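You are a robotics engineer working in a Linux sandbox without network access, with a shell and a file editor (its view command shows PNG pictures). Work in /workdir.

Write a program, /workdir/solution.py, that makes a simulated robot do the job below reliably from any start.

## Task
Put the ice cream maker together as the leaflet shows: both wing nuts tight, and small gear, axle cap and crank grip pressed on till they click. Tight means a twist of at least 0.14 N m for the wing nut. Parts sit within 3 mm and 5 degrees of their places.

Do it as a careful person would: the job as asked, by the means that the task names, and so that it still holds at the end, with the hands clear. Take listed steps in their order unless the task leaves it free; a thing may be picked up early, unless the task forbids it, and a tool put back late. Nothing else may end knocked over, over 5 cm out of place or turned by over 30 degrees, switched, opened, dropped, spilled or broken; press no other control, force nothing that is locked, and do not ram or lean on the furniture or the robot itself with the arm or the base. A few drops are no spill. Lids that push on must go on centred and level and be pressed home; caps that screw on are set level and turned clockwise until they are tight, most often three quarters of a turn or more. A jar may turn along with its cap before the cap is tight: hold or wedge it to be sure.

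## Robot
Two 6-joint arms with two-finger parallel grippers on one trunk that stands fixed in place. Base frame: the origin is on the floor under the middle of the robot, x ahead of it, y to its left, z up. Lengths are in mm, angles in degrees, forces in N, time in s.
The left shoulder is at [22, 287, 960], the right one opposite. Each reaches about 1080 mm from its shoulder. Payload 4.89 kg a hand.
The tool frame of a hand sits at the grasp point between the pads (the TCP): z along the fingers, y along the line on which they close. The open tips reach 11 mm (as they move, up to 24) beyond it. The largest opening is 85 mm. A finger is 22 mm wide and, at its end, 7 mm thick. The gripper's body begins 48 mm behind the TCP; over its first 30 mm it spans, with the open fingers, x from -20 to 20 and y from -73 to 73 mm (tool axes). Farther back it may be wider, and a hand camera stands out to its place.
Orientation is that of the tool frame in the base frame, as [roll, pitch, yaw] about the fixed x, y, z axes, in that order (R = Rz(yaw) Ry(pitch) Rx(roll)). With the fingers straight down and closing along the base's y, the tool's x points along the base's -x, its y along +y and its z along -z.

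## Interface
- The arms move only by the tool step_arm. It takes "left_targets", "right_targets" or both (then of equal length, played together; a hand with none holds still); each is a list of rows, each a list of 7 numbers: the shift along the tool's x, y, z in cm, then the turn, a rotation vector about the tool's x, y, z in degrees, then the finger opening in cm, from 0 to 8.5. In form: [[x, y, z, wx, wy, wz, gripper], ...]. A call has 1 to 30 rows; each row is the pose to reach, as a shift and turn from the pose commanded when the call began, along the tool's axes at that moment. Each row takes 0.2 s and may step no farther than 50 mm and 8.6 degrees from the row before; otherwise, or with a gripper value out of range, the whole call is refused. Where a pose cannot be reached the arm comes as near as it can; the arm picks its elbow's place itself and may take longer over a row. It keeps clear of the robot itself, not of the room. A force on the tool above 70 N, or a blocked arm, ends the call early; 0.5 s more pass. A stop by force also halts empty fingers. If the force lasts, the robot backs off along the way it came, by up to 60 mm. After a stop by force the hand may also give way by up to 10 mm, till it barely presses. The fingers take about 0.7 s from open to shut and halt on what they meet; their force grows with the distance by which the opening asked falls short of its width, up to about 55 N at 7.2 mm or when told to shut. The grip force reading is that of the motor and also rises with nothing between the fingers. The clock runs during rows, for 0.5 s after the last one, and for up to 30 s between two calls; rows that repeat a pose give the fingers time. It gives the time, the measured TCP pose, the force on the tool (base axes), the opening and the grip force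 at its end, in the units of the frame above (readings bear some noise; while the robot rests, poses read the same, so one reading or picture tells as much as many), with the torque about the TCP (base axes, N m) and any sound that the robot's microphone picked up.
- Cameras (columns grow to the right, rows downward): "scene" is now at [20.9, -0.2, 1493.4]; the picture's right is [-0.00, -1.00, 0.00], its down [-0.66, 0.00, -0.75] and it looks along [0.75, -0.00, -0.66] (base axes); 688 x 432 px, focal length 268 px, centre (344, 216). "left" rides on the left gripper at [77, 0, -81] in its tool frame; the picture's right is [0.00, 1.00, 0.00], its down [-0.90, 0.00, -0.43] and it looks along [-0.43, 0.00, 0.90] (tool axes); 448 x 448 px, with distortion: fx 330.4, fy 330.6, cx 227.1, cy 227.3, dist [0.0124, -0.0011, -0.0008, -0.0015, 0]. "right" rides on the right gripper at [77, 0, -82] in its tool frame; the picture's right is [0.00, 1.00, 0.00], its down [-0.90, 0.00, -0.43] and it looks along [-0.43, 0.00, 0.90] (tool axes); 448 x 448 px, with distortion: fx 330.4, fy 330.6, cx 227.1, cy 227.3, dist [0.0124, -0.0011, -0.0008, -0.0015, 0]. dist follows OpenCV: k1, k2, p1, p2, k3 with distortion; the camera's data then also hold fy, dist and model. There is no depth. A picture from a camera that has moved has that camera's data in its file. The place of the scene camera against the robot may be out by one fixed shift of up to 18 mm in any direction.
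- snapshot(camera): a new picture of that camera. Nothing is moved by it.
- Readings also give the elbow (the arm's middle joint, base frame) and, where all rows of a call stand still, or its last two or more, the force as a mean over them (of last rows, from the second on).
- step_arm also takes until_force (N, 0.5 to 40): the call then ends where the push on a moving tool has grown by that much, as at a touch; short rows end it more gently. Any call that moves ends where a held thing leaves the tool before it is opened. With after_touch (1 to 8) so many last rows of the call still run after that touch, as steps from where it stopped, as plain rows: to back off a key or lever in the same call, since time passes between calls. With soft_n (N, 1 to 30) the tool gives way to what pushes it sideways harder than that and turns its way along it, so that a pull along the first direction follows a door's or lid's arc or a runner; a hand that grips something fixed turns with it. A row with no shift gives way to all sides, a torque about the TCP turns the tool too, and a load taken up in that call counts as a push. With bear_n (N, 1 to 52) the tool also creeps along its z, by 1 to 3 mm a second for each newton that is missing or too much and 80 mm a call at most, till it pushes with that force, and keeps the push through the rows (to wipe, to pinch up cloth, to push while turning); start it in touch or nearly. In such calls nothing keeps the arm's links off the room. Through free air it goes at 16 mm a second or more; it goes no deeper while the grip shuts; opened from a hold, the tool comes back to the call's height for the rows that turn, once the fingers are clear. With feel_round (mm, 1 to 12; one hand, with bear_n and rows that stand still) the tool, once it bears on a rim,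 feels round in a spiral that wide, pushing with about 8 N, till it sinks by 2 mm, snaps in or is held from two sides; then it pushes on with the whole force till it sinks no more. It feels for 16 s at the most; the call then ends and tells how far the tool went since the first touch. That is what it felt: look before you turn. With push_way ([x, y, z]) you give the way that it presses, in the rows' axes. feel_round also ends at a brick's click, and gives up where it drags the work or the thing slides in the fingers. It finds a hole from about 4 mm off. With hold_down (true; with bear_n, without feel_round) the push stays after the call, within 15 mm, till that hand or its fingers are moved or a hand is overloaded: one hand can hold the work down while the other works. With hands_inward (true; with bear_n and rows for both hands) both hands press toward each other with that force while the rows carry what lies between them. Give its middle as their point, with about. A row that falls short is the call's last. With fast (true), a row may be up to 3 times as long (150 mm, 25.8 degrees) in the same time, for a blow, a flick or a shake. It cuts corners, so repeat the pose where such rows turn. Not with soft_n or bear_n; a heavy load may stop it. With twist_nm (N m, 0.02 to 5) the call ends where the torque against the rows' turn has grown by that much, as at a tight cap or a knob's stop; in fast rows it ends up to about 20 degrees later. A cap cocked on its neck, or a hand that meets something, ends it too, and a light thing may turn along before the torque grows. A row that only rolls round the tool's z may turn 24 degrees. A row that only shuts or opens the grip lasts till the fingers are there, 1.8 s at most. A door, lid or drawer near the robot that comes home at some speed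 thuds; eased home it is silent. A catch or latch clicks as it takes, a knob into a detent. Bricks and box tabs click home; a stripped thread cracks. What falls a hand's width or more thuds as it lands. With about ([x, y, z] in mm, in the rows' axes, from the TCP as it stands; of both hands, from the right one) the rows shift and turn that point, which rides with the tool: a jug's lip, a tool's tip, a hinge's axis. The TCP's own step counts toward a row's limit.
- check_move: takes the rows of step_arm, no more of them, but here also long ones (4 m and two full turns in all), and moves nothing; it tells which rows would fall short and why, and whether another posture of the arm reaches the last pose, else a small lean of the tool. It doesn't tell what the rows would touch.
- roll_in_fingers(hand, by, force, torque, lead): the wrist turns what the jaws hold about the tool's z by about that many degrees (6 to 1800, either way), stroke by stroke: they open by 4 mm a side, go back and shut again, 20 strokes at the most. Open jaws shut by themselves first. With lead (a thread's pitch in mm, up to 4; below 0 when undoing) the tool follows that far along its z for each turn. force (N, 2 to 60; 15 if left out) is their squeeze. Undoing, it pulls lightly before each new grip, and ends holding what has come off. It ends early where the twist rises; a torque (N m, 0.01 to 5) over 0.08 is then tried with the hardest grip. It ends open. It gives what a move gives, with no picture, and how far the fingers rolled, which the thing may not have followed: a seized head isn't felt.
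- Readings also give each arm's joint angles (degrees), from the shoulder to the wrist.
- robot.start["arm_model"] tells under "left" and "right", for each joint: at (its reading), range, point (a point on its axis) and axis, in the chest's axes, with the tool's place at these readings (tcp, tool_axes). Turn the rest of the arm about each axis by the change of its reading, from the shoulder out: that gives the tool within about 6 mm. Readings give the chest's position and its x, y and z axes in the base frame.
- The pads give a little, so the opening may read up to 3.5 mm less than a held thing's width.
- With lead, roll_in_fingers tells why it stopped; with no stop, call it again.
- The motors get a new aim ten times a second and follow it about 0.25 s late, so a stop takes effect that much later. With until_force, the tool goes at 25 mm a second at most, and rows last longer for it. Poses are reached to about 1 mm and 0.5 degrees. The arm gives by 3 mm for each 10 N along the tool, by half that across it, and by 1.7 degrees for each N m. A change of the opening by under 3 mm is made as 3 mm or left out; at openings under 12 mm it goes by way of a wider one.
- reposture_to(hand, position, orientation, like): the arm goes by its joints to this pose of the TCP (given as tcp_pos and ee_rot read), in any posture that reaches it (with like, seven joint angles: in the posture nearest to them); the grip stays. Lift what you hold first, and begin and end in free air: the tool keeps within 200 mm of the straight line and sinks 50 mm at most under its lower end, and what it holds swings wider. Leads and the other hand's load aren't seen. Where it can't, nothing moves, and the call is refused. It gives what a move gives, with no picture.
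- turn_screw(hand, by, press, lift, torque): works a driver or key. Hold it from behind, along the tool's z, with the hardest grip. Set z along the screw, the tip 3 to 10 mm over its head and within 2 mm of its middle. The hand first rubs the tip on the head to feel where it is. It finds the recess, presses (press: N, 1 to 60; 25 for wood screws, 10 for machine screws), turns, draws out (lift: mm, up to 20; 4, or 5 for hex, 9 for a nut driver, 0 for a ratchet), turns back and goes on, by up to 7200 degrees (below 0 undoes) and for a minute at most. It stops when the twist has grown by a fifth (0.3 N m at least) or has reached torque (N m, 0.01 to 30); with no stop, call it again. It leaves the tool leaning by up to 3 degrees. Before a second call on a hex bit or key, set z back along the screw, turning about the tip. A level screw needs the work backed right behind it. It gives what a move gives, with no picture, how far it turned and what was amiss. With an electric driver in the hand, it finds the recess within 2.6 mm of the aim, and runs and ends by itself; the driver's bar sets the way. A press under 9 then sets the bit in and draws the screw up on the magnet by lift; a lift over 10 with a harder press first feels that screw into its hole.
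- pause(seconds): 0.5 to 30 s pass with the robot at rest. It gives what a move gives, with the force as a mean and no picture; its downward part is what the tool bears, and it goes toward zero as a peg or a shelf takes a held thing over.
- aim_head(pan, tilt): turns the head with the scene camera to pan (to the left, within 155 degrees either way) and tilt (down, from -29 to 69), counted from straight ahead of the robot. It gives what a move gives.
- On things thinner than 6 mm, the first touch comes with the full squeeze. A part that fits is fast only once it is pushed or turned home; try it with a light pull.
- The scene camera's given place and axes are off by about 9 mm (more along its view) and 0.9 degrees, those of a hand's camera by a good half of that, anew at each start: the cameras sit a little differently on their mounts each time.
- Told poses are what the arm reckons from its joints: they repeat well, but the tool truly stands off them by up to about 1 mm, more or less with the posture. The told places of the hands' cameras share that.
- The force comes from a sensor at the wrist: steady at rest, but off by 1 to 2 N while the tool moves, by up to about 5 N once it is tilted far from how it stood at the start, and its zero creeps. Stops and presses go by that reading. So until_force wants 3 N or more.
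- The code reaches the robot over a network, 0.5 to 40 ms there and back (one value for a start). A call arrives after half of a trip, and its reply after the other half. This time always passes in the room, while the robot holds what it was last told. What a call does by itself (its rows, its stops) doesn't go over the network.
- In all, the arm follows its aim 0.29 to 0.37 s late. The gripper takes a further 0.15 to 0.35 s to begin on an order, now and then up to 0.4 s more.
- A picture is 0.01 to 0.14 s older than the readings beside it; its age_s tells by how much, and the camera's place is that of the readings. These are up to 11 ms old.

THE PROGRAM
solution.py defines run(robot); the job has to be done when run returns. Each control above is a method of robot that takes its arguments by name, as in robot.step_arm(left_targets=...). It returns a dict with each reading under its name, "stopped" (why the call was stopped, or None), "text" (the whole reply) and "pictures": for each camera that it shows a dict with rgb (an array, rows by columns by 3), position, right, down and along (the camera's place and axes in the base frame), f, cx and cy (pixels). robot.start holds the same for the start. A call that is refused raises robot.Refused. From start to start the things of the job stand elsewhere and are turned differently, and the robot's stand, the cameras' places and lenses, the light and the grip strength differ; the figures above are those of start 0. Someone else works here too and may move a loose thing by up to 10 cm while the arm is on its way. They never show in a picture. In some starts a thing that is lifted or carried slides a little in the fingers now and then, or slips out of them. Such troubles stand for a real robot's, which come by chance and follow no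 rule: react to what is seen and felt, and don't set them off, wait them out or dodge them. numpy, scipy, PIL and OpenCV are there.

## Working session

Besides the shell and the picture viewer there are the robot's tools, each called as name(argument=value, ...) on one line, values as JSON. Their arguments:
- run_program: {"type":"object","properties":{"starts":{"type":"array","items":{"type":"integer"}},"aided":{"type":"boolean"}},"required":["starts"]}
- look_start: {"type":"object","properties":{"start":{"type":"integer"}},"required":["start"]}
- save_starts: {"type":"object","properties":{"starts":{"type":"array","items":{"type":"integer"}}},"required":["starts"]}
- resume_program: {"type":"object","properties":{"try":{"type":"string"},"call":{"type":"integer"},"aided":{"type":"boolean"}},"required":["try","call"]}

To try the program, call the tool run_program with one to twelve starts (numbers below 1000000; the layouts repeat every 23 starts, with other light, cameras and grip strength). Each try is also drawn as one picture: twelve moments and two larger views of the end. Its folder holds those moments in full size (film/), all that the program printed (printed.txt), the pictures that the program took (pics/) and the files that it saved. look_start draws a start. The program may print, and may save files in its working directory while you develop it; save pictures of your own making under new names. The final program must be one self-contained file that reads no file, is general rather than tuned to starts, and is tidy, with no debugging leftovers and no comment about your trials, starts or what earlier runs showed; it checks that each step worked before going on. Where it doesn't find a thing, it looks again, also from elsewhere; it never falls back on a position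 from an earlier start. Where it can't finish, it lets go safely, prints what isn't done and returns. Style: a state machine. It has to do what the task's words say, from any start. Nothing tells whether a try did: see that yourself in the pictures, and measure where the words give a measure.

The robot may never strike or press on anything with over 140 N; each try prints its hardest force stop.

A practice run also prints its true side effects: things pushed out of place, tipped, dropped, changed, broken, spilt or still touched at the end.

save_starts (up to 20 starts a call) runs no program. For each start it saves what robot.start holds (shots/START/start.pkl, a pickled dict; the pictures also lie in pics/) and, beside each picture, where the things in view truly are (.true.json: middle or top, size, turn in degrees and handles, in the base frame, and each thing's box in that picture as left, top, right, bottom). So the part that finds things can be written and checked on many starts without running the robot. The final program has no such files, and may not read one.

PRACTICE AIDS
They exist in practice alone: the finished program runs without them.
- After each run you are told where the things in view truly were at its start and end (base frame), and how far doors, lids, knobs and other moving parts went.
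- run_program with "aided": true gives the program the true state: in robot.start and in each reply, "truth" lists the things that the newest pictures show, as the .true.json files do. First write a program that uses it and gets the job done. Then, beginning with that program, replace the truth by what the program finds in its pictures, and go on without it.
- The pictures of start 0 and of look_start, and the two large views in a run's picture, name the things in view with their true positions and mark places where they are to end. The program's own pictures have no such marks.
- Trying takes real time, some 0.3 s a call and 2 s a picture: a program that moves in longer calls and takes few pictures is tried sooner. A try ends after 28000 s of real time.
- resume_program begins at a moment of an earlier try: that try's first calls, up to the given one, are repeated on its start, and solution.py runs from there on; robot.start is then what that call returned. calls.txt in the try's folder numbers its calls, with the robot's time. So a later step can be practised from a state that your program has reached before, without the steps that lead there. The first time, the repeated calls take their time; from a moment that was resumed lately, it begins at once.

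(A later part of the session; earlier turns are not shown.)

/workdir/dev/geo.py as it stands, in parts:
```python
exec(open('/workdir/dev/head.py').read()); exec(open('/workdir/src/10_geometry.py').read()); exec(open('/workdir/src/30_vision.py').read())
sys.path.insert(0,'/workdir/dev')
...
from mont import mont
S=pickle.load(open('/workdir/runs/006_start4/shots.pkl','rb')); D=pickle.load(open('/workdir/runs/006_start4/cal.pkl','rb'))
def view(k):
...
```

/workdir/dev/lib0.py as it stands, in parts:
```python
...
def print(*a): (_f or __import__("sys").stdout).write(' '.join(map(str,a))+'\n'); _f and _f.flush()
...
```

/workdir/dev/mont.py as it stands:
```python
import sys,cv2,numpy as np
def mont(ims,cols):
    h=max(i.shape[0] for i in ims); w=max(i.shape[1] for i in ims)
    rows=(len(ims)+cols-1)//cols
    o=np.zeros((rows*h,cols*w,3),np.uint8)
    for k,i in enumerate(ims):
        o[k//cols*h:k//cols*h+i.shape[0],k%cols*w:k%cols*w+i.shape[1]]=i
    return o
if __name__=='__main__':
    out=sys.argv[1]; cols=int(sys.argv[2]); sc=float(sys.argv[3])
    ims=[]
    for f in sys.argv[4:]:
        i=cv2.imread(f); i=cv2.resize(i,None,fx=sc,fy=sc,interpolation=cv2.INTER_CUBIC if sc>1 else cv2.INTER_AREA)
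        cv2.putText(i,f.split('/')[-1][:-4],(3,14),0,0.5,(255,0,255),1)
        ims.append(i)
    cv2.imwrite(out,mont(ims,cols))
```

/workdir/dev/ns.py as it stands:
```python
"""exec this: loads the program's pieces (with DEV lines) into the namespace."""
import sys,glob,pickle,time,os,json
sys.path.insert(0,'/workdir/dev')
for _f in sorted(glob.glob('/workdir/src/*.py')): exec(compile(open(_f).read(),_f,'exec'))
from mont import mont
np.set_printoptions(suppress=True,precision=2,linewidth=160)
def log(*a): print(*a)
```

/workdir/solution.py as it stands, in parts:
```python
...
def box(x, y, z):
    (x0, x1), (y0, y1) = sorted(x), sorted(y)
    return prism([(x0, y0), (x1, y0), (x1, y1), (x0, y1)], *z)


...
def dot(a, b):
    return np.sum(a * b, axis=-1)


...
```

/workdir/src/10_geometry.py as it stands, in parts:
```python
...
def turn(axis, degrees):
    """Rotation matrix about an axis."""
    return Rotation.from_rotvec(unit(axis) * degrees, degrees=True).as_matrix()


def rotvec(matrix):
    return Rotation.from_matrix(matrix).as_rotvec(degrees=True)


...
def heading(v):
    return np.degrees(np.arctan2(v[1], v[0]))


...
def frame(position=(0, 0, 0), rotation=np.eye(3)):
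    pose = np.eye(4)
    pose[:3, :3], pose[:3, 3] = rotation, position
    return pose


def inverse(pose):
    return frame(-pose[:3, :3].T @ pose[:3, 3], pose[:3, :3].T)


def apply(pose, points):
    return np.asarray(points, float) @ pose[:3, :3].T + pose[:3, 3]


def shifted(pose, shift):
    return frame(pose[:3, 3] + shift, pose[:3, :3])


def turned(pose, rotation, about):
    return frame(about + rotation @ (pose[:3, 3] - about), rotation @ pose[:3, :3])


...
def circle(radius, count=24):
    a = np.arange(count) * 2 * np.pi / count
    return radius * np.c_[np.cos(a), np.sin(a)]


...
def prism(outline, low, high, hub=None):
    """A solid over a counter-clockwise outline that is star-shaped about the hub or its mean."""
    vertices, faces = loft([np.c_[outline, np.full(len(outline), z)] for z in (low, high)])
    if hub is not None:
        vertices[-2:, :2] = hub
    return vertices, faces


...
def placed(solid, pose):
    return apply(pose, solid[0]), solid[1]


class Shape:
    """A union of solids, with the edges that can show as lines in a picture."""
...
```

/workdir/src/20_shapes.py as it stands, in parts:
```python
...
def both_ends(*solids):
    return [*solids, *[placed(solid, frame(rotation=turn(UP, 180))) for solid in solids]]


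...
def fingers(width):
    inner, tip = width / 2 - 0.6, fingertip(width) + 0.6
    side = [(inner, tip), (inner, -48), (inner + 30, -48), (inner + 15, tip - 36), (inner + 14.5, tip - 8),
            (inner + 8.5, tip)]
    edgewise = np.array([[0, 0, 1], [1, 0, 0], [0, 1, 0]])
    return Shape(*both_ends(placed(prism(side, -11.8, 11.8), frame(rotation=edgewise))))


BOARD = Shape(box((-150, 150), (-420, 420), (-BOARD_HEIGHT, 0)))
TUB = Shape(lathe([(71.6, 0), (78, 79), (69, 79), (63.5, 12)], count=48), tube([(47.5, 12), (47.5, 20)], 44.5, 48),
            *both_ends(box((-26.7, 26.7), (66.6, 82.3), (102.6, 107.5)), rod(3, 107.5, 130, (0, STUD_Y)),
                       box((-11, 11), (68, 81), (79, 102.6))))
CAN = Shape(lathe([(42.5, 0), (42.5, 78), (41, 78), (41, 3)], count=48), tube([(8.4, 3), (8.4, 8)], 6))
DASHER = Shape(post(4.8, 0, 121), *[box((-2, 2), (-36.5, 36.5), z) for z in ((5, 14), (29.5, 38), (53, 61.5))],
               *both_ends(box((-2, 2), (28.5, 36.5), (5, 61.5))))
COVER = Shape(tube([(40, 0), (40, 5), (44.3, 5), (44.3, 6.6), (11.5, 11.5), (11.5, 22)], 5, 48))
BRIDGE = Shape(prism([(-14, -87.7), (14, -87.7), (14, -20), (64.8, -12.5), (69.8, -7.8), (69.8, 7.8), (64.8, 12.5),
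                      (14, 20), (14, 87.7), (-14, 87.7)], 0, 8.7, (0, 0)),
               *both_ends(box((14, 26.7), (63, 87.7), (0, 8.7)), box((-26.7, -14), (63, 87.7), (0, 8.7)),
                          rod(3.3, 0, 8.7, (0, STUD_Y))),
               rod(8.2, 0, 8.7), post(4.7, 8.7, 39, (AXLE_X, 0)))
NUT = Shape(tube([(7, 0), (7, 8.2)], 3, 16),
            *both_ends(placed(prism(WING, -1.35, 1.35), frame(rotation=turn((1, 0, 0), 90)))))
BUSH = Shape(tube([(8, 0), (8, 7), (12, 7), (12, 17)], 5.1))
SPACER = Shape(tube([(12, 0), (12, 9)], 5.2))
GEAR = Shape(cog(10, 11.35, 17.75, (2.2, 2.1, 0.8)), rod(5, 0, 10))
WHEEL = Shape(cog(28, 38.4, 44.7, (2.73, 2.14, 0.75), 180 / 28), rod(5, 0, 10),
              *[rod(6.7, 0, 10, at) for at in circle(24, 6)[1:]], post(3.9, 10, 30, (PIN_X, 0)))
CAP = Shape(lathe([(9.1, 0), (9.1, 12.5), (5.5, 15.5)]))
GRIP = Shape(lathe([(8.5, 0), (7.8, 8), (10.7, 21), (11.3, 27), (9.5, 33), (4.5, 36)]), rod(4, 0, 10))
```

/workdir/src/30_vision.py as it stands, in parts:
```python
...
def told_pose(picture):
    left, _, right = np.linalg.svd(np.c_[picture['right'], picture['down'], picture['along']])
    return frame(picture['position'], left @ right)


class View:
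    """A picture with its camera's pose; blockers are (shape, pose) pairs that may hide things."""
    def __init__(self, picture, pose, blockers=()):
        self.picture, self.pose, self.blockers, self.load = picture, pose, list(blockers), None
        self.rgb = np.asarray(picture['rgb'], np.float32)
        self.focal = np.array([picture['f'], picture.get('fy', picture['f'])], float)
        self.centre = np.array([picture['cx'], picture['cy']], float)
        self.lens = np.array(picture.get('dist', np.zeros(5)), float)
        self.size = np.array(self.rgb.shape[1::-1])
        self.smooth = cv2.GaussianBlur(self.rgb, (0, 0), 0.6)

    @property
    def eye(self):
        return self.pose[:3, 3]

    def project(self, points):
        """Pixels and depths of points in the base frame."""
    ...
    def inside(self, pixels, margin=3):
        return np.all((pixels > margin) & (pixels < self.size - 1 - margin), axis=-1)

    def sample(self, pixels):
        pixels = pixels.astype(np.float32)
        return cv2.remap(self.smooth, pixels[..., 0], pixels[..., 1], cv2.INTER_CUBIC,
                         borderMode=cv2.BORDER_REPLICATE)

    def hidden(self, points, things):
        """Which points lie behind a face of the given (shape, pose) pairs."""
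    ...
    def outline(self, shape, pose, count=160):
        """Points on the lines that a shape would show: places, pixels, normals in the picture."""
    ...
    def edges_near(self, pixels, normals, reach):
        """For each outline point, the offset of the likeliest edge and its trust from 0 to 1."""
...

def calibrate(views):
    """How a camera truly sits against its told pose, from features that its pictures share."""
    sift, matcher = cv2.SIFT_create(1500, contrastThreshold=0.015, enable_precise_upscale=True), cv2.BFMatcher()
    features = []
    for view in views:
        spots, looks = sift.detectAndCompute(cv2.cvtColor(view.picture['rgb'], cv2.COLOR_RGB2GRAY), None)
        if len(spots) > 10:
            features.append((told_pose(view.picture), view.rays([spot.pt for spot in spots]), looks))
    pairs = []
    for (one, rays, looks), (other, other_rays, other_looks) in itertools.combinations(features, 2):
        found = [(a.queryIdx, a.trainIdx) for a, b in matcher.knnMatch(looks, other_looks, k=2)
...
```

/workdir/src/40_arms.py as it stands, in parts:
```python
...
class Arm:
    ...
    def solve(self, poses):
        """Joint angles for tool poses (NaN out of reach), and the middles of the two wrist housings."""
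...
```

View /workdir/dev/m.png

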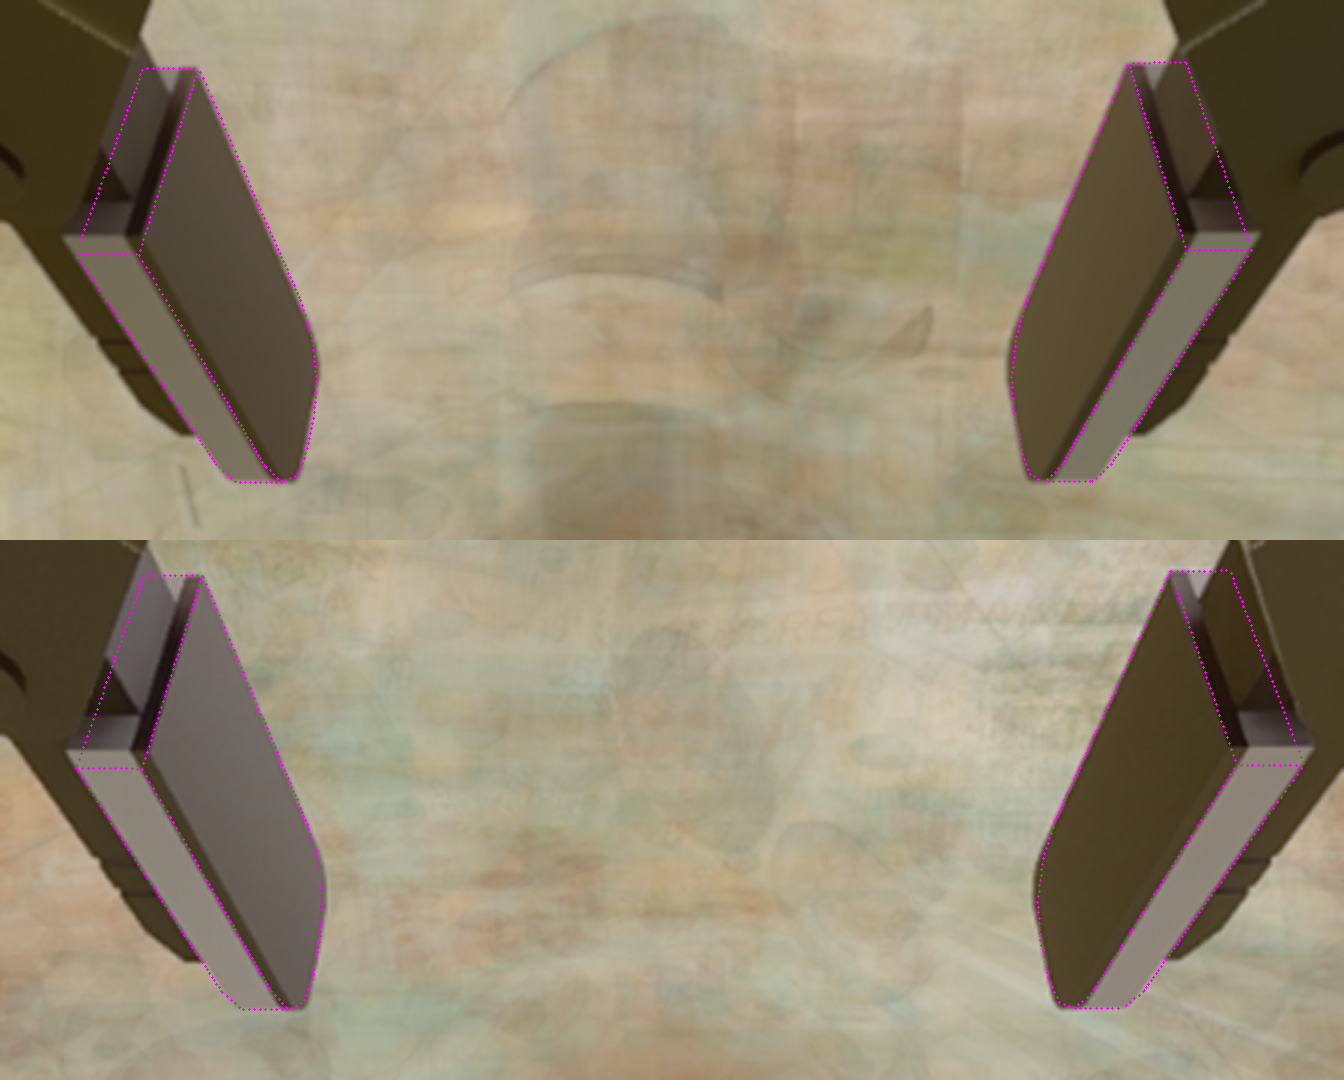

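```bash
cd /workdir && python - <<'E'
s=open('/workdir/src/30_vision.py').read()
s=s[:s.index('\n\ndef calibrate(views)')]+'\n'
s+='''

def nudged(pose, numbers, about):
    """A pose after a shift and a turn about a point, given as six numbers."""
    return shifted(turned(pose, Rotation.from_rotvec(numbers[3:], degrees=True).as_matrix(), about), numbers[:3])


def sightings(view, shape, pose, reach, count=160):
    """Outline points, their offsets to the nearest edges, these edges' weights and the slopes."""
    points, pixels, normals = view.outline(shape, pose, count)
    if len(points) < 4:
        return np.zeros((0, 3)), np.zeros(0), np.zeros(0), np.zeros((0, 3))
    offsets, trust = view.edges_near(pixels, normals, reach)
    return points, offsets, trust * min(2, 80 / len(points)), view.gradient(points, normals)


def slopes(points, gradient, about):
    return np.c_[gradient, np.radians(np.cross(points - about, gradient))]


def robust_step(matrix, offsets, weights, stiffness, so_far, reach):
    """The least-squares step that heeds the edges that agree, against a spring to the first guess."""
    step = np.zeros(matrix.shape[1])
    for scale in np.geomspace(reach, reach / 4, 6):
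        heed = weights / (1 + ((offsets - matrix @ step) / scale) ** 2)
        step = np.linalg.solve(matrix.T @ (matrix * heed[:, None]) + stiffness,
                               matrix.T @ (heed * offsets) - stiffness @ so_far)
    return step


def fit(shape, pose, views, play, reaches=(4, 3, 2, 2), axes=np.eye(3)):
    """Fits a pose to the edges in views; play is how far it may shift and turn along the axes."""
    basis = np.kron(np.eye(2), axes)
    stiffness, moved = basis @ np.diag(np.array(play, float) ** -2) @ basis.T, np.zeros(6)
    for reach in reaches:
        middle = apply(pose, shape.middle)
        points, offsets, weights, gradient = map(np.concatenate, zip(*[sightings(view, shape, pose, reach)
                                                                       for view in views]))
        step = robust_step(slopes(points, gradient, middle), offsets, weights, stiffness, moved, reach)
        pose, moved = nudged(pose, step, middle), moved + step
    return pose


def agreement(shape, pose, views):
    """The share of a shape's lines that lie on edges in the views."""
    hits, count = 0.0, 12
    for view in views:
        points, pixels, normals = view.outline(shape, pose)
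        if len(points) > 3:
            offsets, trust = view.edges_near(pixels, normals, 2)
            hits, count = hits + trust @ np.exp(-offsets ** 2), count + len(points)
    return hits / count


def slide(shape, pose, views, shifts, count=60):
    """How well a shape's lines meet edges after each of many small shifts."""
    total, seen = np.zeros(len(shifts)), 8
    for view in views:
        points, pixels, normals = view.outline(shape, pose, count)
        if len(points) < 4:
            continue
        along = view.gradient(points, normals) @ shifts.T
        across = view.gradient(points, normals[:, ::-1] * (-1, 1)) @ shifts.T
        spots = pixels[:, None] + along[..., None] * normals[:, None] + across[..., None] * (normals[:, None, ::-1] * (-1, 1))
        xx, xy, yy = np.moveaxis(cv2.remap(view.lines, spots.astype(np.float32), None, cv2.INTER_LINEAR), -1, 0)
        nx, ny = normals.T[..., None]
        total, seen = total + ((xx - yy) * (nx * nx - ny * ny) + 4 * xy * nx * ny).sum(axis=0), seen + len(points)
    return total / seen


def lattice(reach, step):
    """Shifts in a grid; reach holds the extents along x, y and z."""
    ticks = [np.arange(-(extent // step), extent // step + 1) * step for extent in reach]
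    return np.stack(np.meshgrid(*ticks), -1).reshape(-1, 3).astype(float)
'''
s=s.replace('''        self.smooth = cv2.GaussianBlur(self.rgb, (0, 0), 0.6)
''','''        self.smooth = cv2.GaussianBlur(self.rgb, (0, 0), 0.6)
        level = self.smooth.mean(axis=2, keepdims=True) + 40
        dx, dy = (cv2.Scharr(self.smooth, -1, *order) / (32 * level) for order in ((1, 0), (0, 1)))
        lines = np.stack([dot(dx, dx), dot(dx, dy), dot(dy, dy)], -1)
        self.lines = cv2.GaussianBlur(lines / (lines[..., :1] + lines[..., 2:] + 0.05 ** 2), (0, 0), 0.8)
''')
open('/workdir/src/30_vision.py','w').write(s)
s=open('/workdir/src/20_shapes.py').read()
s=s.replace('''BOARD = Shape(''','''def pad(inner, outer):
    """A slab of a wide-open finger's pad, in the tool's frame."""
    corner = np.array([5.75, 5.3]) + circle(5.25, 16)[:5]
    face = np.vstack([(11, -26.9), corner, corner[::-1] * (-1, 1), (-11, -26.9)])
    return placed(prism(face, inner, outer), frame(rotation=turn((1, 0, 0), 90)))


PADS = Shape(*both_ends(pad(42.7, 44), pad(44, 49.3)))
PAD_BACKS = Shape(*both_ends(box((-7, 7), (44.2, 58), (-26.8, 2)), box((-10, 8.5), (44.2, 75), (-40, -26.7))))
MAT = Shape(box((-143, 143), (-413, 413), (-0.01, 0)))
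BOARD = Shape(''')
open('/workdir/src/20_shapes.py','w').write(s)
E
cat > dev/data.py <<'E'
"""exec after ns.py: access to the collected survey runs."""
RUNS=sorted(glob.glob('/workdir/runs/018_start*'))+sorted(glob.glob('/workdir/runs/017_start*'))
def raw(run):
    S=pickle.load(open(run+'/shots.pkl','rb')); V=[]
    for s in S:
        v=View(s,told_pose(s),[(fingers(s['width']),s['tool'])]); v.cam=s['cam']; v.tag=s['tag']; v.tool=s['tool']; V.append(v)
    T={}
    for s in S:
        for t in s['truth'] or []:
            k=t['name'].split()[-1]
            if k=='nut': k=([k for k in T if 'nut' in k and np.linalg.norm(np.subtract(T[k]['centre'],t['centre']))<25]+['nut%d'%sum('nut' in k for k in T)])[0]
            T[k]=t
    return V,T
def load(run):
    V,T=raw(run); C=pickle.load(open(run+'/cal3.pkl','rb'))
    for v in V: v.pose=v.pose@C[v.cam]
    return V,T
def draw(v,items,size=300,pad=8):
    P=[v.outline(sh,po,900)[1] for sh,po in items]; P=np.vstack(P)
    if not len(P): return np.zeros((size,size,3),np.uint8)
    c=(P.min(0)+P.max(0))/2; r=(P.max(0)-P.min(0)).max()/2+pad; sc=size/2/r
    M=np.array([[-sc,0,size/2+sc*c[0]],[0,-sc,size/2+sc*c[1]]])
    im=cv2.warpAffine(np.ascontiguousarray(v.picture['rgb'][...,::-1]),M,(size,size),flags=cv2.INTER_CUBIC)
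    for p in P@M[:,:2].T+M[:,2]: cv2.circle(im,tuple(np.round(p).astype(int)),1 if sc>4 else 0,(255,0,255),-1)
    return im
E
cat > /tmp/t.py <<'E'
exec(open('/workdir/dev/ns.py').read()); exec(open('/workdir/dev/data.py').read())
def mean_pose(P): return frame(np.mean([x[:3,3] for x in P],0),Rotation.from_matrix([x[:3,:3] for x in P]).mean().as_matrix())
def finger_view(vs):
    mount=mean_pose([inverse(v.tool)@told_pose(v.picture) for v in vs])
    im=np.mean([np.sqrt(v.rgb) for v in vs],0)*16
    return View(dict(vs[0].picture,rgb=im),mount,[(PAD_BACKS,np.eye(4))])
ims=[]
for run in RUNS:
    V,T=raw(run); C={}; out=run[-7:]
    for h in('left','right'):
        vs=[v for v in V if v.cam==h and v.tag=='survey']; v=finger_view(vs); m=v.pose.copy()
        for step,reach in((1,12),(.4,1.6)):
            sh=lattice((reach,)*3,step); sc=slide(PADS,np.eye(4),[v],sh,120); v.pose=shifted(v.pose,-sh[np.argmax(sc)])
        for reach in(3,3,2,2,2):
            X,off,w,g=sightings(v,PADS,np.eye(4),reach,400)
            d=inverse(m)@v.pose; so=np.r_[v.eye-m[:3,3],rotvec(v.pose[:3,:3]@m[:3,:3].T)]
            v.pose=nudged(v.pose,robust_step(-slopes(X,g,v.eye),off,w*4,np.diag(np.array([5,5,5,.5,.5,.5])**-2.),so,reach),v.eye)
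        C[h]=inverse(m)@v.pose; out+=f" | {C[h][:3,3]} {rotvec(C[h][:3,:3])} ag {agreement(PADS,np.eye(4),[v]):.2f} res {np.median(abs(off)):.2f}"
        if len(ims)<2:
            im=cv2.resize(v.rgb.astype(np.uint8)[::-1,::-1,::-1][:190],None,fx=3,fy=3,interpolation=cv2.INTER_CUBIC)
            for p in v.outline(PADS,np.eye(4),500)[1]: cv2.circle(im,tuple(np.round((447-p)*3+1).astype(int)),1,(255,0,255),-1)
            ims.append(im)
    print(out); pickle.dump(C,open(run+'/cal3.pkl','wb'))
cv2.imwrite('dev/m.png',mont(ims,1))
E
python /tmp/t.py
```

```text
start69 | [ 2.47  3.65 -8.46] [-0.2   0.09 -0.52] ag 0.76 res 0.12 | [-0.29 -4.06 -9.95] [-0.33  0.35  0.13] ag 0.69 res 0.14
start70 | [-6.47  3.76 -2.94] [-0.42  0.06  0.  ] ag 0.69 res 0.22 | [-0.2   3.81 -0.99] [-0.01 -0.02  0.27] ag 0.62 res 0.33
start71 | [-4.8   2.02 -2.64] [ 0.17  0.37 -0.28] ag 0.71 res 0.20 | [-0.24 -1.73  0.05] [ 0.05 -0.08  0.45] ag 0.72 res 0.11
start72 | [-3.66 -7.19 -5.99] [-0.01  0.25  0.25] ag 0.64 res 0.35 | [ 0.69 -2.68 -8.51] [0.24 0.35 0.1 ] ag 0.67 res 0.34
start74 | [ 2.28 -0.91 -2.46] [-0.05  0.6   0.55] ag 0.76 res 0.16 | [-1.75  2.67 -5.96] [-0.04  0.2   0.03] ag 0.75 res 0.21
start75 | [  2.21   5.73 -10.  ] [-0.4  -0.51 -0.23] ag 0.60 res 0.35 | [-3.33 -0.63 -2.48] [-0.15  0.01 -0.02] ag 0.77 res 0.15
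start76 | [-2.46 -2.93 -4.87] [-0.25  0.01 -0.06] ag 0.77 res 0.19 | [ 0.25 -2.55 -4.2 ] [-0.05 -0.02  0.03] ag 0.74 res 0.13
start77 | [-2.97 -2.81 -6.11] [-0.13  0.01  0.3 ] ag 0.71 res 0.26 | [-1.05 -0.55 -6.14] [ 0.03  0.03 -0.03] ag 0.76 res 0.11
start78 | [-0.38 -1.47  4.28] [-0.4   0.36 -0.39] ag 0.54 res 0.45 | [-2.42 -1.26  4.02] [-0.14  0.06  0.11] ag 0.72 res 0.17
start79 | [ 6.32 -0.43 -2.41] [-0.23 -0.39  0.27] ag 0.76 res 0.17 | [-5.48  5.54 11.62] [ 0.38  0.2  -0.23] ag 0.27 res 0.63
start82 | [ 4.03  7.77 -2.53] [-0.09  0.49 -0.5 ] ag 0.72 res 0.15 | [1.78 2.32 3.56] [-0.02  0.4   0.08] ag 0.75 res 0.12
start83 | [-1.23  0.83  4.54] [-0.06 -0.13  0.53] ag 0.69 res 0.20 | [ 2.31 -0.31  8.93] [ 0.18  0.17 -0.38] ag 0.60 res 0.29
start46 | [-4.82 -0.32  4.21] [ 0.07 -0.05 -0.22] ag 0.74 res 0.16 | [-5.7   0.96  1.5 ] [ 0.24 -0.43  0.08] ag 0.68 res 0.26
start48 | [-2.47 -1.19  0.49] [-0.13 -0.23  0.01] ag 0.72 res 0.15 | [ 3.76 -0.28 -1.99] [-0.13  0.28  0.02] ag 0.75 res 0.19
start54 | [-2.42 -0.4  -5.28] [ 0.24  0.52 -0.19] ag 0.73 res 0.22 | [-4.55  0.42  7.88] [-0.74 -0.04 -0.36] ag 0.75 res 0.16
```

View /workdir/dev/m.png

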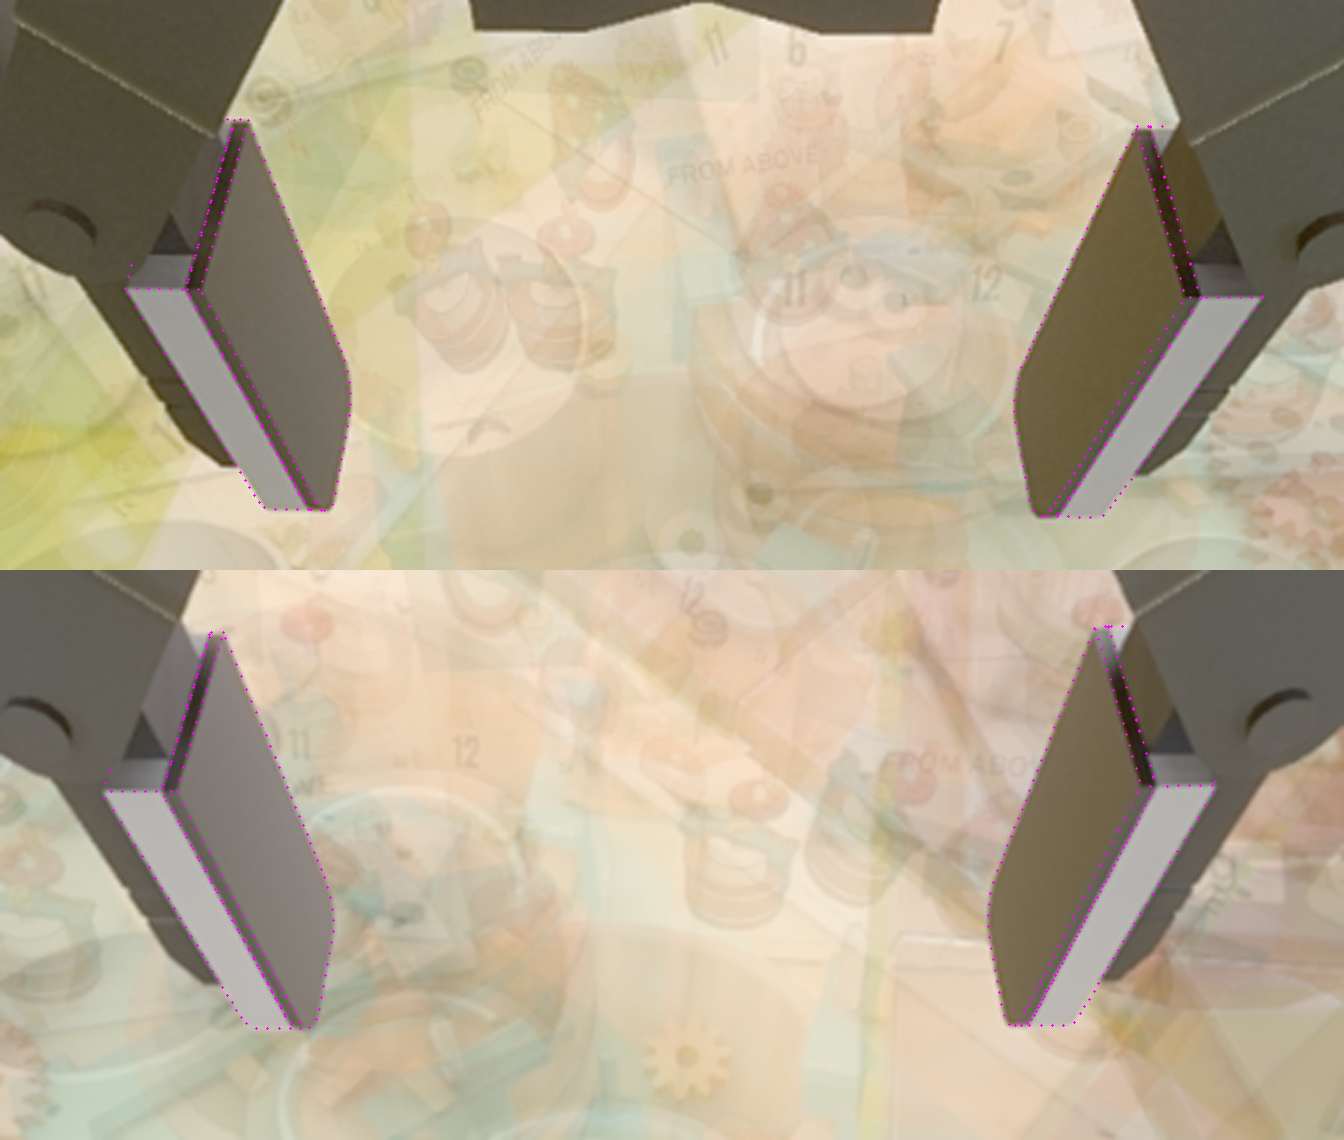

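```bash
cd /workdir && python - <<'E'
s=open('/workdir/src/30_vision.py').read()
a=s.index("        along = view.gradient(points, normals) @ shifts.T"); b=s.index("        xx, xy, yy =")
s=s[:a]+"        spots = view.project(points[:, None] + shifts)[0]\n"+s[b:]
open('/workdir/src/30_vision.py','w').write(s)
E
cat > /tmp/t.py <<'E'
exec(open('/workdir/dev/ns.py').read()); exec(open('/workdir/dev/data.py').read())
def mean_pose(P): return frame(np.mean([x[:3,3] for x in P],0),Rotation.from_matrix([x[:3,:3] for x in P]).mean().as_matrix())
def finger_view(vs):
    mount=mean_pose([inverse(v.tool)@told_pose(v.picture) for v in vs])
    im=np.mean([np.sqrt(v.rgb) for v in vs],0)*16
    return View(dict(vs[0].picture,rgb=im),mount,[(PAD_BACKS,np.eye(4))])
def cal(vs,things,wf=4):
    v=finger_view(vs); m=v.pose.copy(); told=[told_pose(x.picture) for x in vs]
    for step,reach in((1,(14,14,26)),(.4,(1.6,1.6,2.4))):
        sh=lattice(np.array(reach)/(1,1,2),step)*(1,1,2)@m[:3,:3].T; sc=np.concatenate([slide(PADS,np.eye(4),[v],c,100) for c in np.array_split(sh,4)]); v.pose=shifted(v.pose,-sh[np.argmax(sc)])
    C=inverse(m)@v.pose; poses=[p for _,p in things]; n=len(things)
    so=np.zeros(6+6*n); K=np.diag(np.array([8,8,8,.5,.5,.5]+[20,20,5,.2,.2,3]*n)**-2.)
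    for it,reach in enumerate((4,4,3,3,2,2,2,2,2,2)):
        A=[];b=[];W=[]; v.pose=m@C
        for x,t in zip(vs,told): x.pose=t@C
        for view,shape,pose,k in [(v,PADS,np.eye(4),-1)]+[(x,things[k][0],poses[k],k) for x in vs for k in range(n) if it>2]:
            X,off,w,g=sightings(view,shape,pose,reach+(3 if k>=0 and it<5 else 0),400 if k<0 else 200); J=np.zeros((len(X),6+6*n))
            J[:,:6]=-slopes(X,g,view.eye)@np.kron(np.eye(2),view.pose[:3,:3])
            if k>=0: J[:,6+6*k:12+6*k]=slopes(X,g,pose[:3,3])
            A.append(J);b.append(off);W.append(w*(wf if k<0 else .5))
        so[:6]=np.r_[C[:3,3],rotvec(C[:3,:3])]
        d=robust_step(np.vstack(A),np.concatenate(b),np.concatenate(W),K,so,reach); so+=d
        C=C@nudged(np.eye(4),d[:6],np.zeros(3)); poses=[nudged(p,d[6+6*k:12+6*k],p[:3,3]) for k,p in enumerate(poses)]
    for x,t in zip(vs,told): x.pose=t@C
    return C,poses,np.median(abs(b[0])),agreement(PADS,np.eye(4),[v])
E_={}
for run in RUNS:
    V,T=raw(run); Cs={}; out=run[-7:]; tub=np.array([*T['tub']['centre'][:2],759.])
    for h in('left','right'):
        vs=[v for v in V if v.cam==h and v.tag=='survey']
        for name,things in(('A',[]),('B',[(TUB,frame(tub))]),('C',[(TUB,frame(tub)),(MAT,frame(tub-(50,0,0)))])):
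            C,P,res,ag=cal(vs,things); Cs[h]=C
            if name!='B': out+=f" | {name} {np.r_[C[:3,3],rotvec(C[:3,:3])].round(1)} {res:.2f}"
            for k,sh in(('cap',CAP),('spacer',SPACER),('cover',COVER)):
                if k not in T or T[k]['tilt'] or (k=='cap')!=(h=='right'): continue
                p0=frame([*T[k]['centre'][:2],T[k]['foot_top_z'][0]]); p=fit(sh,p0,vs,(5,5,5,.1,.1,.1))
                per=[fit(sh,p,[v],(5,5,.01,.1,.1,.1))[:2,3]-p[:2,3] for v in vs if len(v.outline(sh,p)[0])>30]
                E_.setdefault((name,k),[]).append([*(p[:3,3]-p0[:3,3]),np.sqrt(np.mean(np.square(per)))])
            if P: E_.setdefault((name,'tub'+h),[]).append([*(P[0][:3,3]-tub),heading(P[0][:3,0])])
            if len(P)>1: E_.setdefault((name,'mat'+h),[]).append([*(P[1][:3,3]-tub+(50,0,0)),heading(P[1][:3,0])])
    print(out); pickle.dump(Cs,open(run+'/cal3.pkl','wb'))
for k,e in sorted(E_.items()): print(k,np.mean(e,0),np.std(e,0))
E
time python /tmp/t.py
```

```text
start69 | A [ 2.5  3.7 -8.5 -0.2  0.1 -0.5] 0.12 | C [ 2.5  4.  -8.6 -0.   0.1 -0.6] 0.14 | A [ -0.3  -4.1 -10.   -0.3   0.4   0.1] 0.14 | C [  0.4  -3.8 -10.1  -0.2   0.    0.2] 0.17
start70 | A [-6.5  3.8 -2.9 -0.4  0.1 -0. ] 0.21 | C [-6.6  3.9 -3.  -0.4  0.1 -0.1] 0.21 | A [-0.2  3.8 -1.  -0.  -0.   0.3] 0.33 | C [ 0.5  4.1 -1.1  0.2 -0.3  0.4] 0.31
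start71 | A [-4.8  2.  -2.6  0.2  0.4 -0.3] 0.21 | C [-5.1  2.3 -2.7  0.3  0.5 -0.3] 0.20 | A [-0.2 -1.7  0.   0.1 -0.1  0.4] 0.11 | C [-0.1 -1.6 -0.   0.1 -0.1  0.5] 0.12
start72 | A [-3.7 -7.2 -6.  -0.   0.3  0.3] 0.36 | C [-4.  -7.1 -6.   0.   0.4  0.2] 0.35 | A [ 0.7 -2.7 -8.5  0.2  0.3  0.1] 0.33 | C [ 0.8 -2.3 -8.7  0.5  0.3  0.1] 0.30
start74 | A [ 2.3 -0.9 -2.5 -0.1  0.6  0.6] 0.16 | C [ 2.1 -0.7 -2.6  0.1  0.7  0.6] 0.17 | A [-1.8  2.7 -6.  -0.   0.2  0. ] 0.21 | C [-1.2  2.8 -6.   0.  -0.   0.1] 0.18
start75 | A [  2.2   5.8 -10.   -0.4  -0.5  -0.2] 0.36 | C [  2.1   6.  -10.1  -0.3  -0.5  -0.3] 0.36 | A [-3.3 -0.6 -2.5 -0.1  0.  -0. ] 0.15 | C [-3.3 -0.3 -2.6  0.1 -0.   0. ] 0.16
start76 | A [-2.5 -2.9 -4.9 -0.3  0.  -0.1] 0.21 | C [-2.6 -2.8 -4.9 -0.2  0.1 -0.1] 0.21 | A [ 0.3 -2.6 -4.2 -0.1 -0.   0. ] 0.13 | C [ 0.9 -2.4 -4.3  0.  -0.3  0.1] 0.17
start77 | A [-3.  -2.8 -6.1 -0.1  0.   0.3] 0.25 | C [-3.3 -2.6 -6.2  0.   0.2  0.3] 0.23 | A [-1.1 -0.5 -6.2  0.   0.  -0. ] 0.10 | C [-1.  -0.3 -6.3  0.2  0.   0. ] 0.12
start78 | A [-0.4 -1.5  4.3 -0.4  0.4 -0.4] 0.45 | C [ 0.5 -1.9  5.  -0.5  0.4  0.5] 0.15 | A [-2.4 -1.3  4.  -0.1  0.1  0.1] 0.17 | C [-2.  -0.9  3.9  0.1 -0.1  0.2] 0.20
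start79 | A [ 6.3 -0.4 -2.4 -0.2 -0.4  0.3] 0.17 | C [ 6.2 -0.2 -2.5 -0.1 -0.3  0.3] 0.18 | A [-6.2  0.4 22.8  0.4  0.5 -0.4] 0.26 | C [-6.   0.7 22.6  0.7  0.5 -0.3] 0.22
start82 | A [ 4.1  7.8 -2.5 -0.1  0.5 -0.5] 0.15 | C [ 3.8  8.1 -2.7  0.1  0.6 -0.5] 0.15 | A [ 1.8  2.3  3.6 -0.   0.4  0.1] 0.12 | C [2.  2.5 3.5 0.1 0.3 0.1] 0.12
start83 | A [-1.3  0.8  4.5 -0.1 -0.1  0.5] 0.20 | C [-1.2  0.8  4.6 -0.1 -0.1  0.5] 0.21 | A [ 2.3 -0.3  8.9  0.2  0.2 -0.4] 0.31 | C [ 2.8 -0.2  8.9  0.2 -0.1 -0.3] 0.30
start46 | A [-4.8 -0.3  4.2  0.1 -0.  -0.2] 0.16 | C [-4.9 -0.1  4.1  0.2 -0.  -0.2] 0.15 | A [-5.7  1.   1.5  0.2 -0.4  0.1] 0.26 | C [-5.2  1.2  1.3  0.4 -0.7  0.2] 0.24
start48 | A [-2.5 -1.2  0.5 -0.1 -0.2  0. ] 0.16 | C [-2.6 -1.2  0.5 -0.1 -0.2  0. ] 0.17 | A [ 3.8 -0.3 -2.  -0.1  0.3  0. ] 0.18 | C [ 4.  -0.2 -2.  -0.1  0.2  0.1] 0.19
start54 | A [-2.4 -0.4 -5.3  0.2  0.5 -0.2] 0.21 | C [-2.8 -0.3 -5.3  0.3  0.6 -0.3] 0.20 | A [-4.6  0.4  7.9 -0.7 -0.  -0.4] 0.16 | C [-3.9  0.3  7.9 -0.8 -0.3 -0.2] 0.15
('A', 'cap') [-0.03 -0.06  1.22  0.28] [0.54 0.5  0.4  0.12]
('A', 'cover') [ 0.11 -0.05  0.51  0.37] [0.39 0.46 0.59 0.45]
('A', 'spacer') [ 0.05 -0.39 -0.06  0.35] [0.61 0.76 0.66 0.15]
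('B', 'cap') [-0.13 -0.21  1.14  0.2 ] [0.7  0.45 0.41 0.09]
('B', 'cover') [ 0.06 -0.02  0.39  0.21] [0.4  0.3  0.42 0.07]
('B', 'spacer') [ 0.03 -0.17 -0.11  0.35] [0.48 0.41 0.69 0.15]
('B', 'tubleft') [ 0.08 -0.19  0.4   0.13] [0.46 0.35 0.14 0.14]
('B', 'tubright') [-0.07 -0.54  0.9  -0.07] [0.66 0.49 0.49 0.11]
('C', 'cap') [-0.43 -0.52  0.9   0.25] [0.87 0.56 0.5  0.11]
('C', 'cover') [-0.02  0.31 -0.04  0.29] [0.38 0.42 0.48 0.07]
('C', 'matleft') [ 1.17 -0.72 -2.68  0.09] [0.52 1.26 1.48 0.04]
('C', 'matright') [ 1.02  0.42 -2.28 -0.14] [0.88 0.71 0.73 0.04]
('C', 'spacer') [-0.11  0.12 -0.49  0.39] [0.39 0.46 0.84 0.16]
('C', 'tubleft') [0.16 0.06 0.15 0.19] [0.42 0.41 0.3  0.17]
('C', 'tubright') [ 0.   -0.95  0.44 -0.14] [0.76 0.6  0.51 0.11]
real	0m33.461s
user	0m33.779s
sys	0m0.637s
```

```bash
cd /workdir
cat >> src/30_vision.py <<'E'


def calibrate(views):
    """How a camera truly sits against its told pose, from the open fingers in its pictures."""
    mounts = np.array([inverse(view.tool) @ told_pose(view.picture) for view in views])
    mount = frame(mounts[:, :3, 3].mean(axis=0), Rotation.from_matrix(mounts[:, :3, :3]).mean().as_matrix())
    still = View(dict(views[0].picture, rgb=16 * np.mean([np.sqrt(view.rgb) for view in views], axis=0)), mount)
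    shifts = lattice((14, 14, 14), 1) * (1, 1, 2) @ mount[:3, :3].T
    scores = np.concatenate([slide(PADS, np.eye(4), [still], some, 100) for some in np.array_split(shifts, 8)])
    best = -1
    for roll in (-0.8, 0, 0.8):
        pads = turned(frame(shifts[np.argmax(scores)]), turn(mount[:3, 2], roll), PADS.middle)
        for reach in (5, 4, 3, 2):
            still.blockers = [(PAD_BACKS, pads)]
            pads = fit(PADS, pads, [still], (8, 8, 8, 0.7, 0.7, 0.7), (reach, reach), count=400)
        score = agreement(PADS, pads, [still])
        if score > best:
            best, correction = score, inverse(mount) @ inverse(pads) @ mount
    log('calibrate', correction[:3, 3].round(1), rotvec(correction[:3, :3]).round(2), round(best, 2))  #DEV
    return correction, best
E
python - <<'E'
s=open('/workdir/src/30_vision.py').read()
s=s.replace("def fit(shape, pose, views, play, reaches=(4, 3, 2, 2), axes=np.eye(3)):","def fit(shape, pose, views, play, reaches=(4, 3, 2, 2), axes=np.eye(3), count=160):")
s=s.replace("""        points, offsets, weights, gradient = map(np.concatenate, zip(*[sightings(view, shape, pose, reach)
                                                                       for view in views]))
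""","""        seen = [sightings(view, shape, pose, reach, count) for view in views]
        points, offsets, weights, gradient = map(np.concatenate, zip(*seen))
""").replace("def sightings(view, shape, pose, reach, count=160):","def sightings(view, shape, pose, reach, count):")
open('/workdir/src/30_vision.py','w').write(s)
E
cat > /tmp/t.py <<'E'
exec(open('/workdir/dev/ns.py').read()); exec(open('/workdir/dev/data.py').read())
log=lambda *a:None
SH=dict(can=CAN,dasher=DASHER,cover=COVER,bridge=BRIDGE,bush=BUSH,spacer=SPACER,wheel=WHEEL,gear=GEAR,cap=CAP,grip=GRIP,nut0=NUT,nut1=NUT,tub=TUB)
ims=[];COL={}
for run in RUNS:
    V,T=raw(run); C={}
    for h in('left','right'): C[h],q=calibrate([v for v in V if v.cam==h and v.tag=='survey']); print(round(q,2),rotvec(C[h][:3,:3])[2].round(1),end=' ')
    pickle.dump(C,open(run+'/cal3.pkl','wb')); V,T=load(run); V=[v for v in V if v.tag=='survey']
    b=np.array([*T['board']['centre'][:2],759.]); G=b+lattice((130,400,0),10); row=[]
    for v in V:
        px,_=v.project(G); ok=v.inside(px); ok[ok]=~v.hidden(G[ok],v.blockers); v.mat=np.median(v.sample(px[ok][None])[0],0)
    for k,sh in SH.items():
        if k not in T: row.append(np.zeros((100,100,3),np.uint8)); continue
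        c=np.array(T[k]['centre']); vs=[v for v in V if v.inside(v.project(c)[0],25) and not v.hidden(c[None],v.blockers)[0]]
        v=vs[len(ims)%len(vs)]; p,d=v.project(c); sc=50/(sh.radius*330/d*1.2)
        M=np.array([[-sc,0,50+sc*p[0]],[0,-sc,50+sc*p[1]]]); row.append(cv2.warpAffine(np.clip(v.rgb/v.mat*(110,140,110),0,255).astype(np.uint8)[...,::-1].copy(),M,(100,100),flags=cv2.INTER_CUBIC))
    ims.append(np.hstack(row)); print([tuple(v.mat.astype(int).tolist()) for v in V[1::5]])
cv2.imwrite('dev/m.png',mont(ims,1))
E
time python /tmp/t.py
```

```text
0.76 -0.5 0.69 0.1 [(127, 129, 107), (150, 173, 141), (189, 215, 181)]
0.69 -0.0 0.62 0.3 [(154, 151, 119), (172, 186, 145), (179, 196, 167)]
0.71 -0.3 0.72 0.5 [(123, 136, 113), (159, 188, 153), (171, 189, 156)]
0.64 0.3 0.67 0.1 [(137, 141, 112), (144, 161, 128), (143, 161, 136)]
0.76 0.5 0.75 0.0 [(142, 152, 126), (170, 202, 163), (179, 190, 148)]
0.6 -0.2 0.77 -0.0 [(118, 112, 85), (140, 154, 117), (138, 149, 118)]
0.77 -0.1 0.75 0.0 [(138, 139, 113), (157, 179, 143), (176, 193, 156)]
0.71 0.3 0.76 -0.0 [(142, 150, 121), (180, 203, 164), (169, 193, 161)]
0.72 0.5 0.72 0.1 [(170, 164, 122), (179, 186, 137), (161, 180, 142)]
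0.76 0.3 0.61 -0.5 [(147, 158, 126), (187, 209, 166), (147, 167, 137)]
0.72 -0.5 0.75 0.1 [(124, 130, 96), (126, 138, 101), (136, 156, 127)]
0.69 0.6 0.53 0.6 [(152, 168, 138), (171, 200, 163), (172, 195, 160)]
0.74 -0.2 0.68 0.1 [(147, 160, 129), (166, 190, 152), (166, 191, 155)]
0.72 0.0 0.75 0.0 [(167, 184, 147), (181, 209, 165), (177, 210, 171)]
0.73 -0.2 0.76 -0.4 [(113, 116, 93), (126, 144, 118), (130, 155, 132)]
real	0m16.813s
user	0m16.998s
sys	0m0.324s
```

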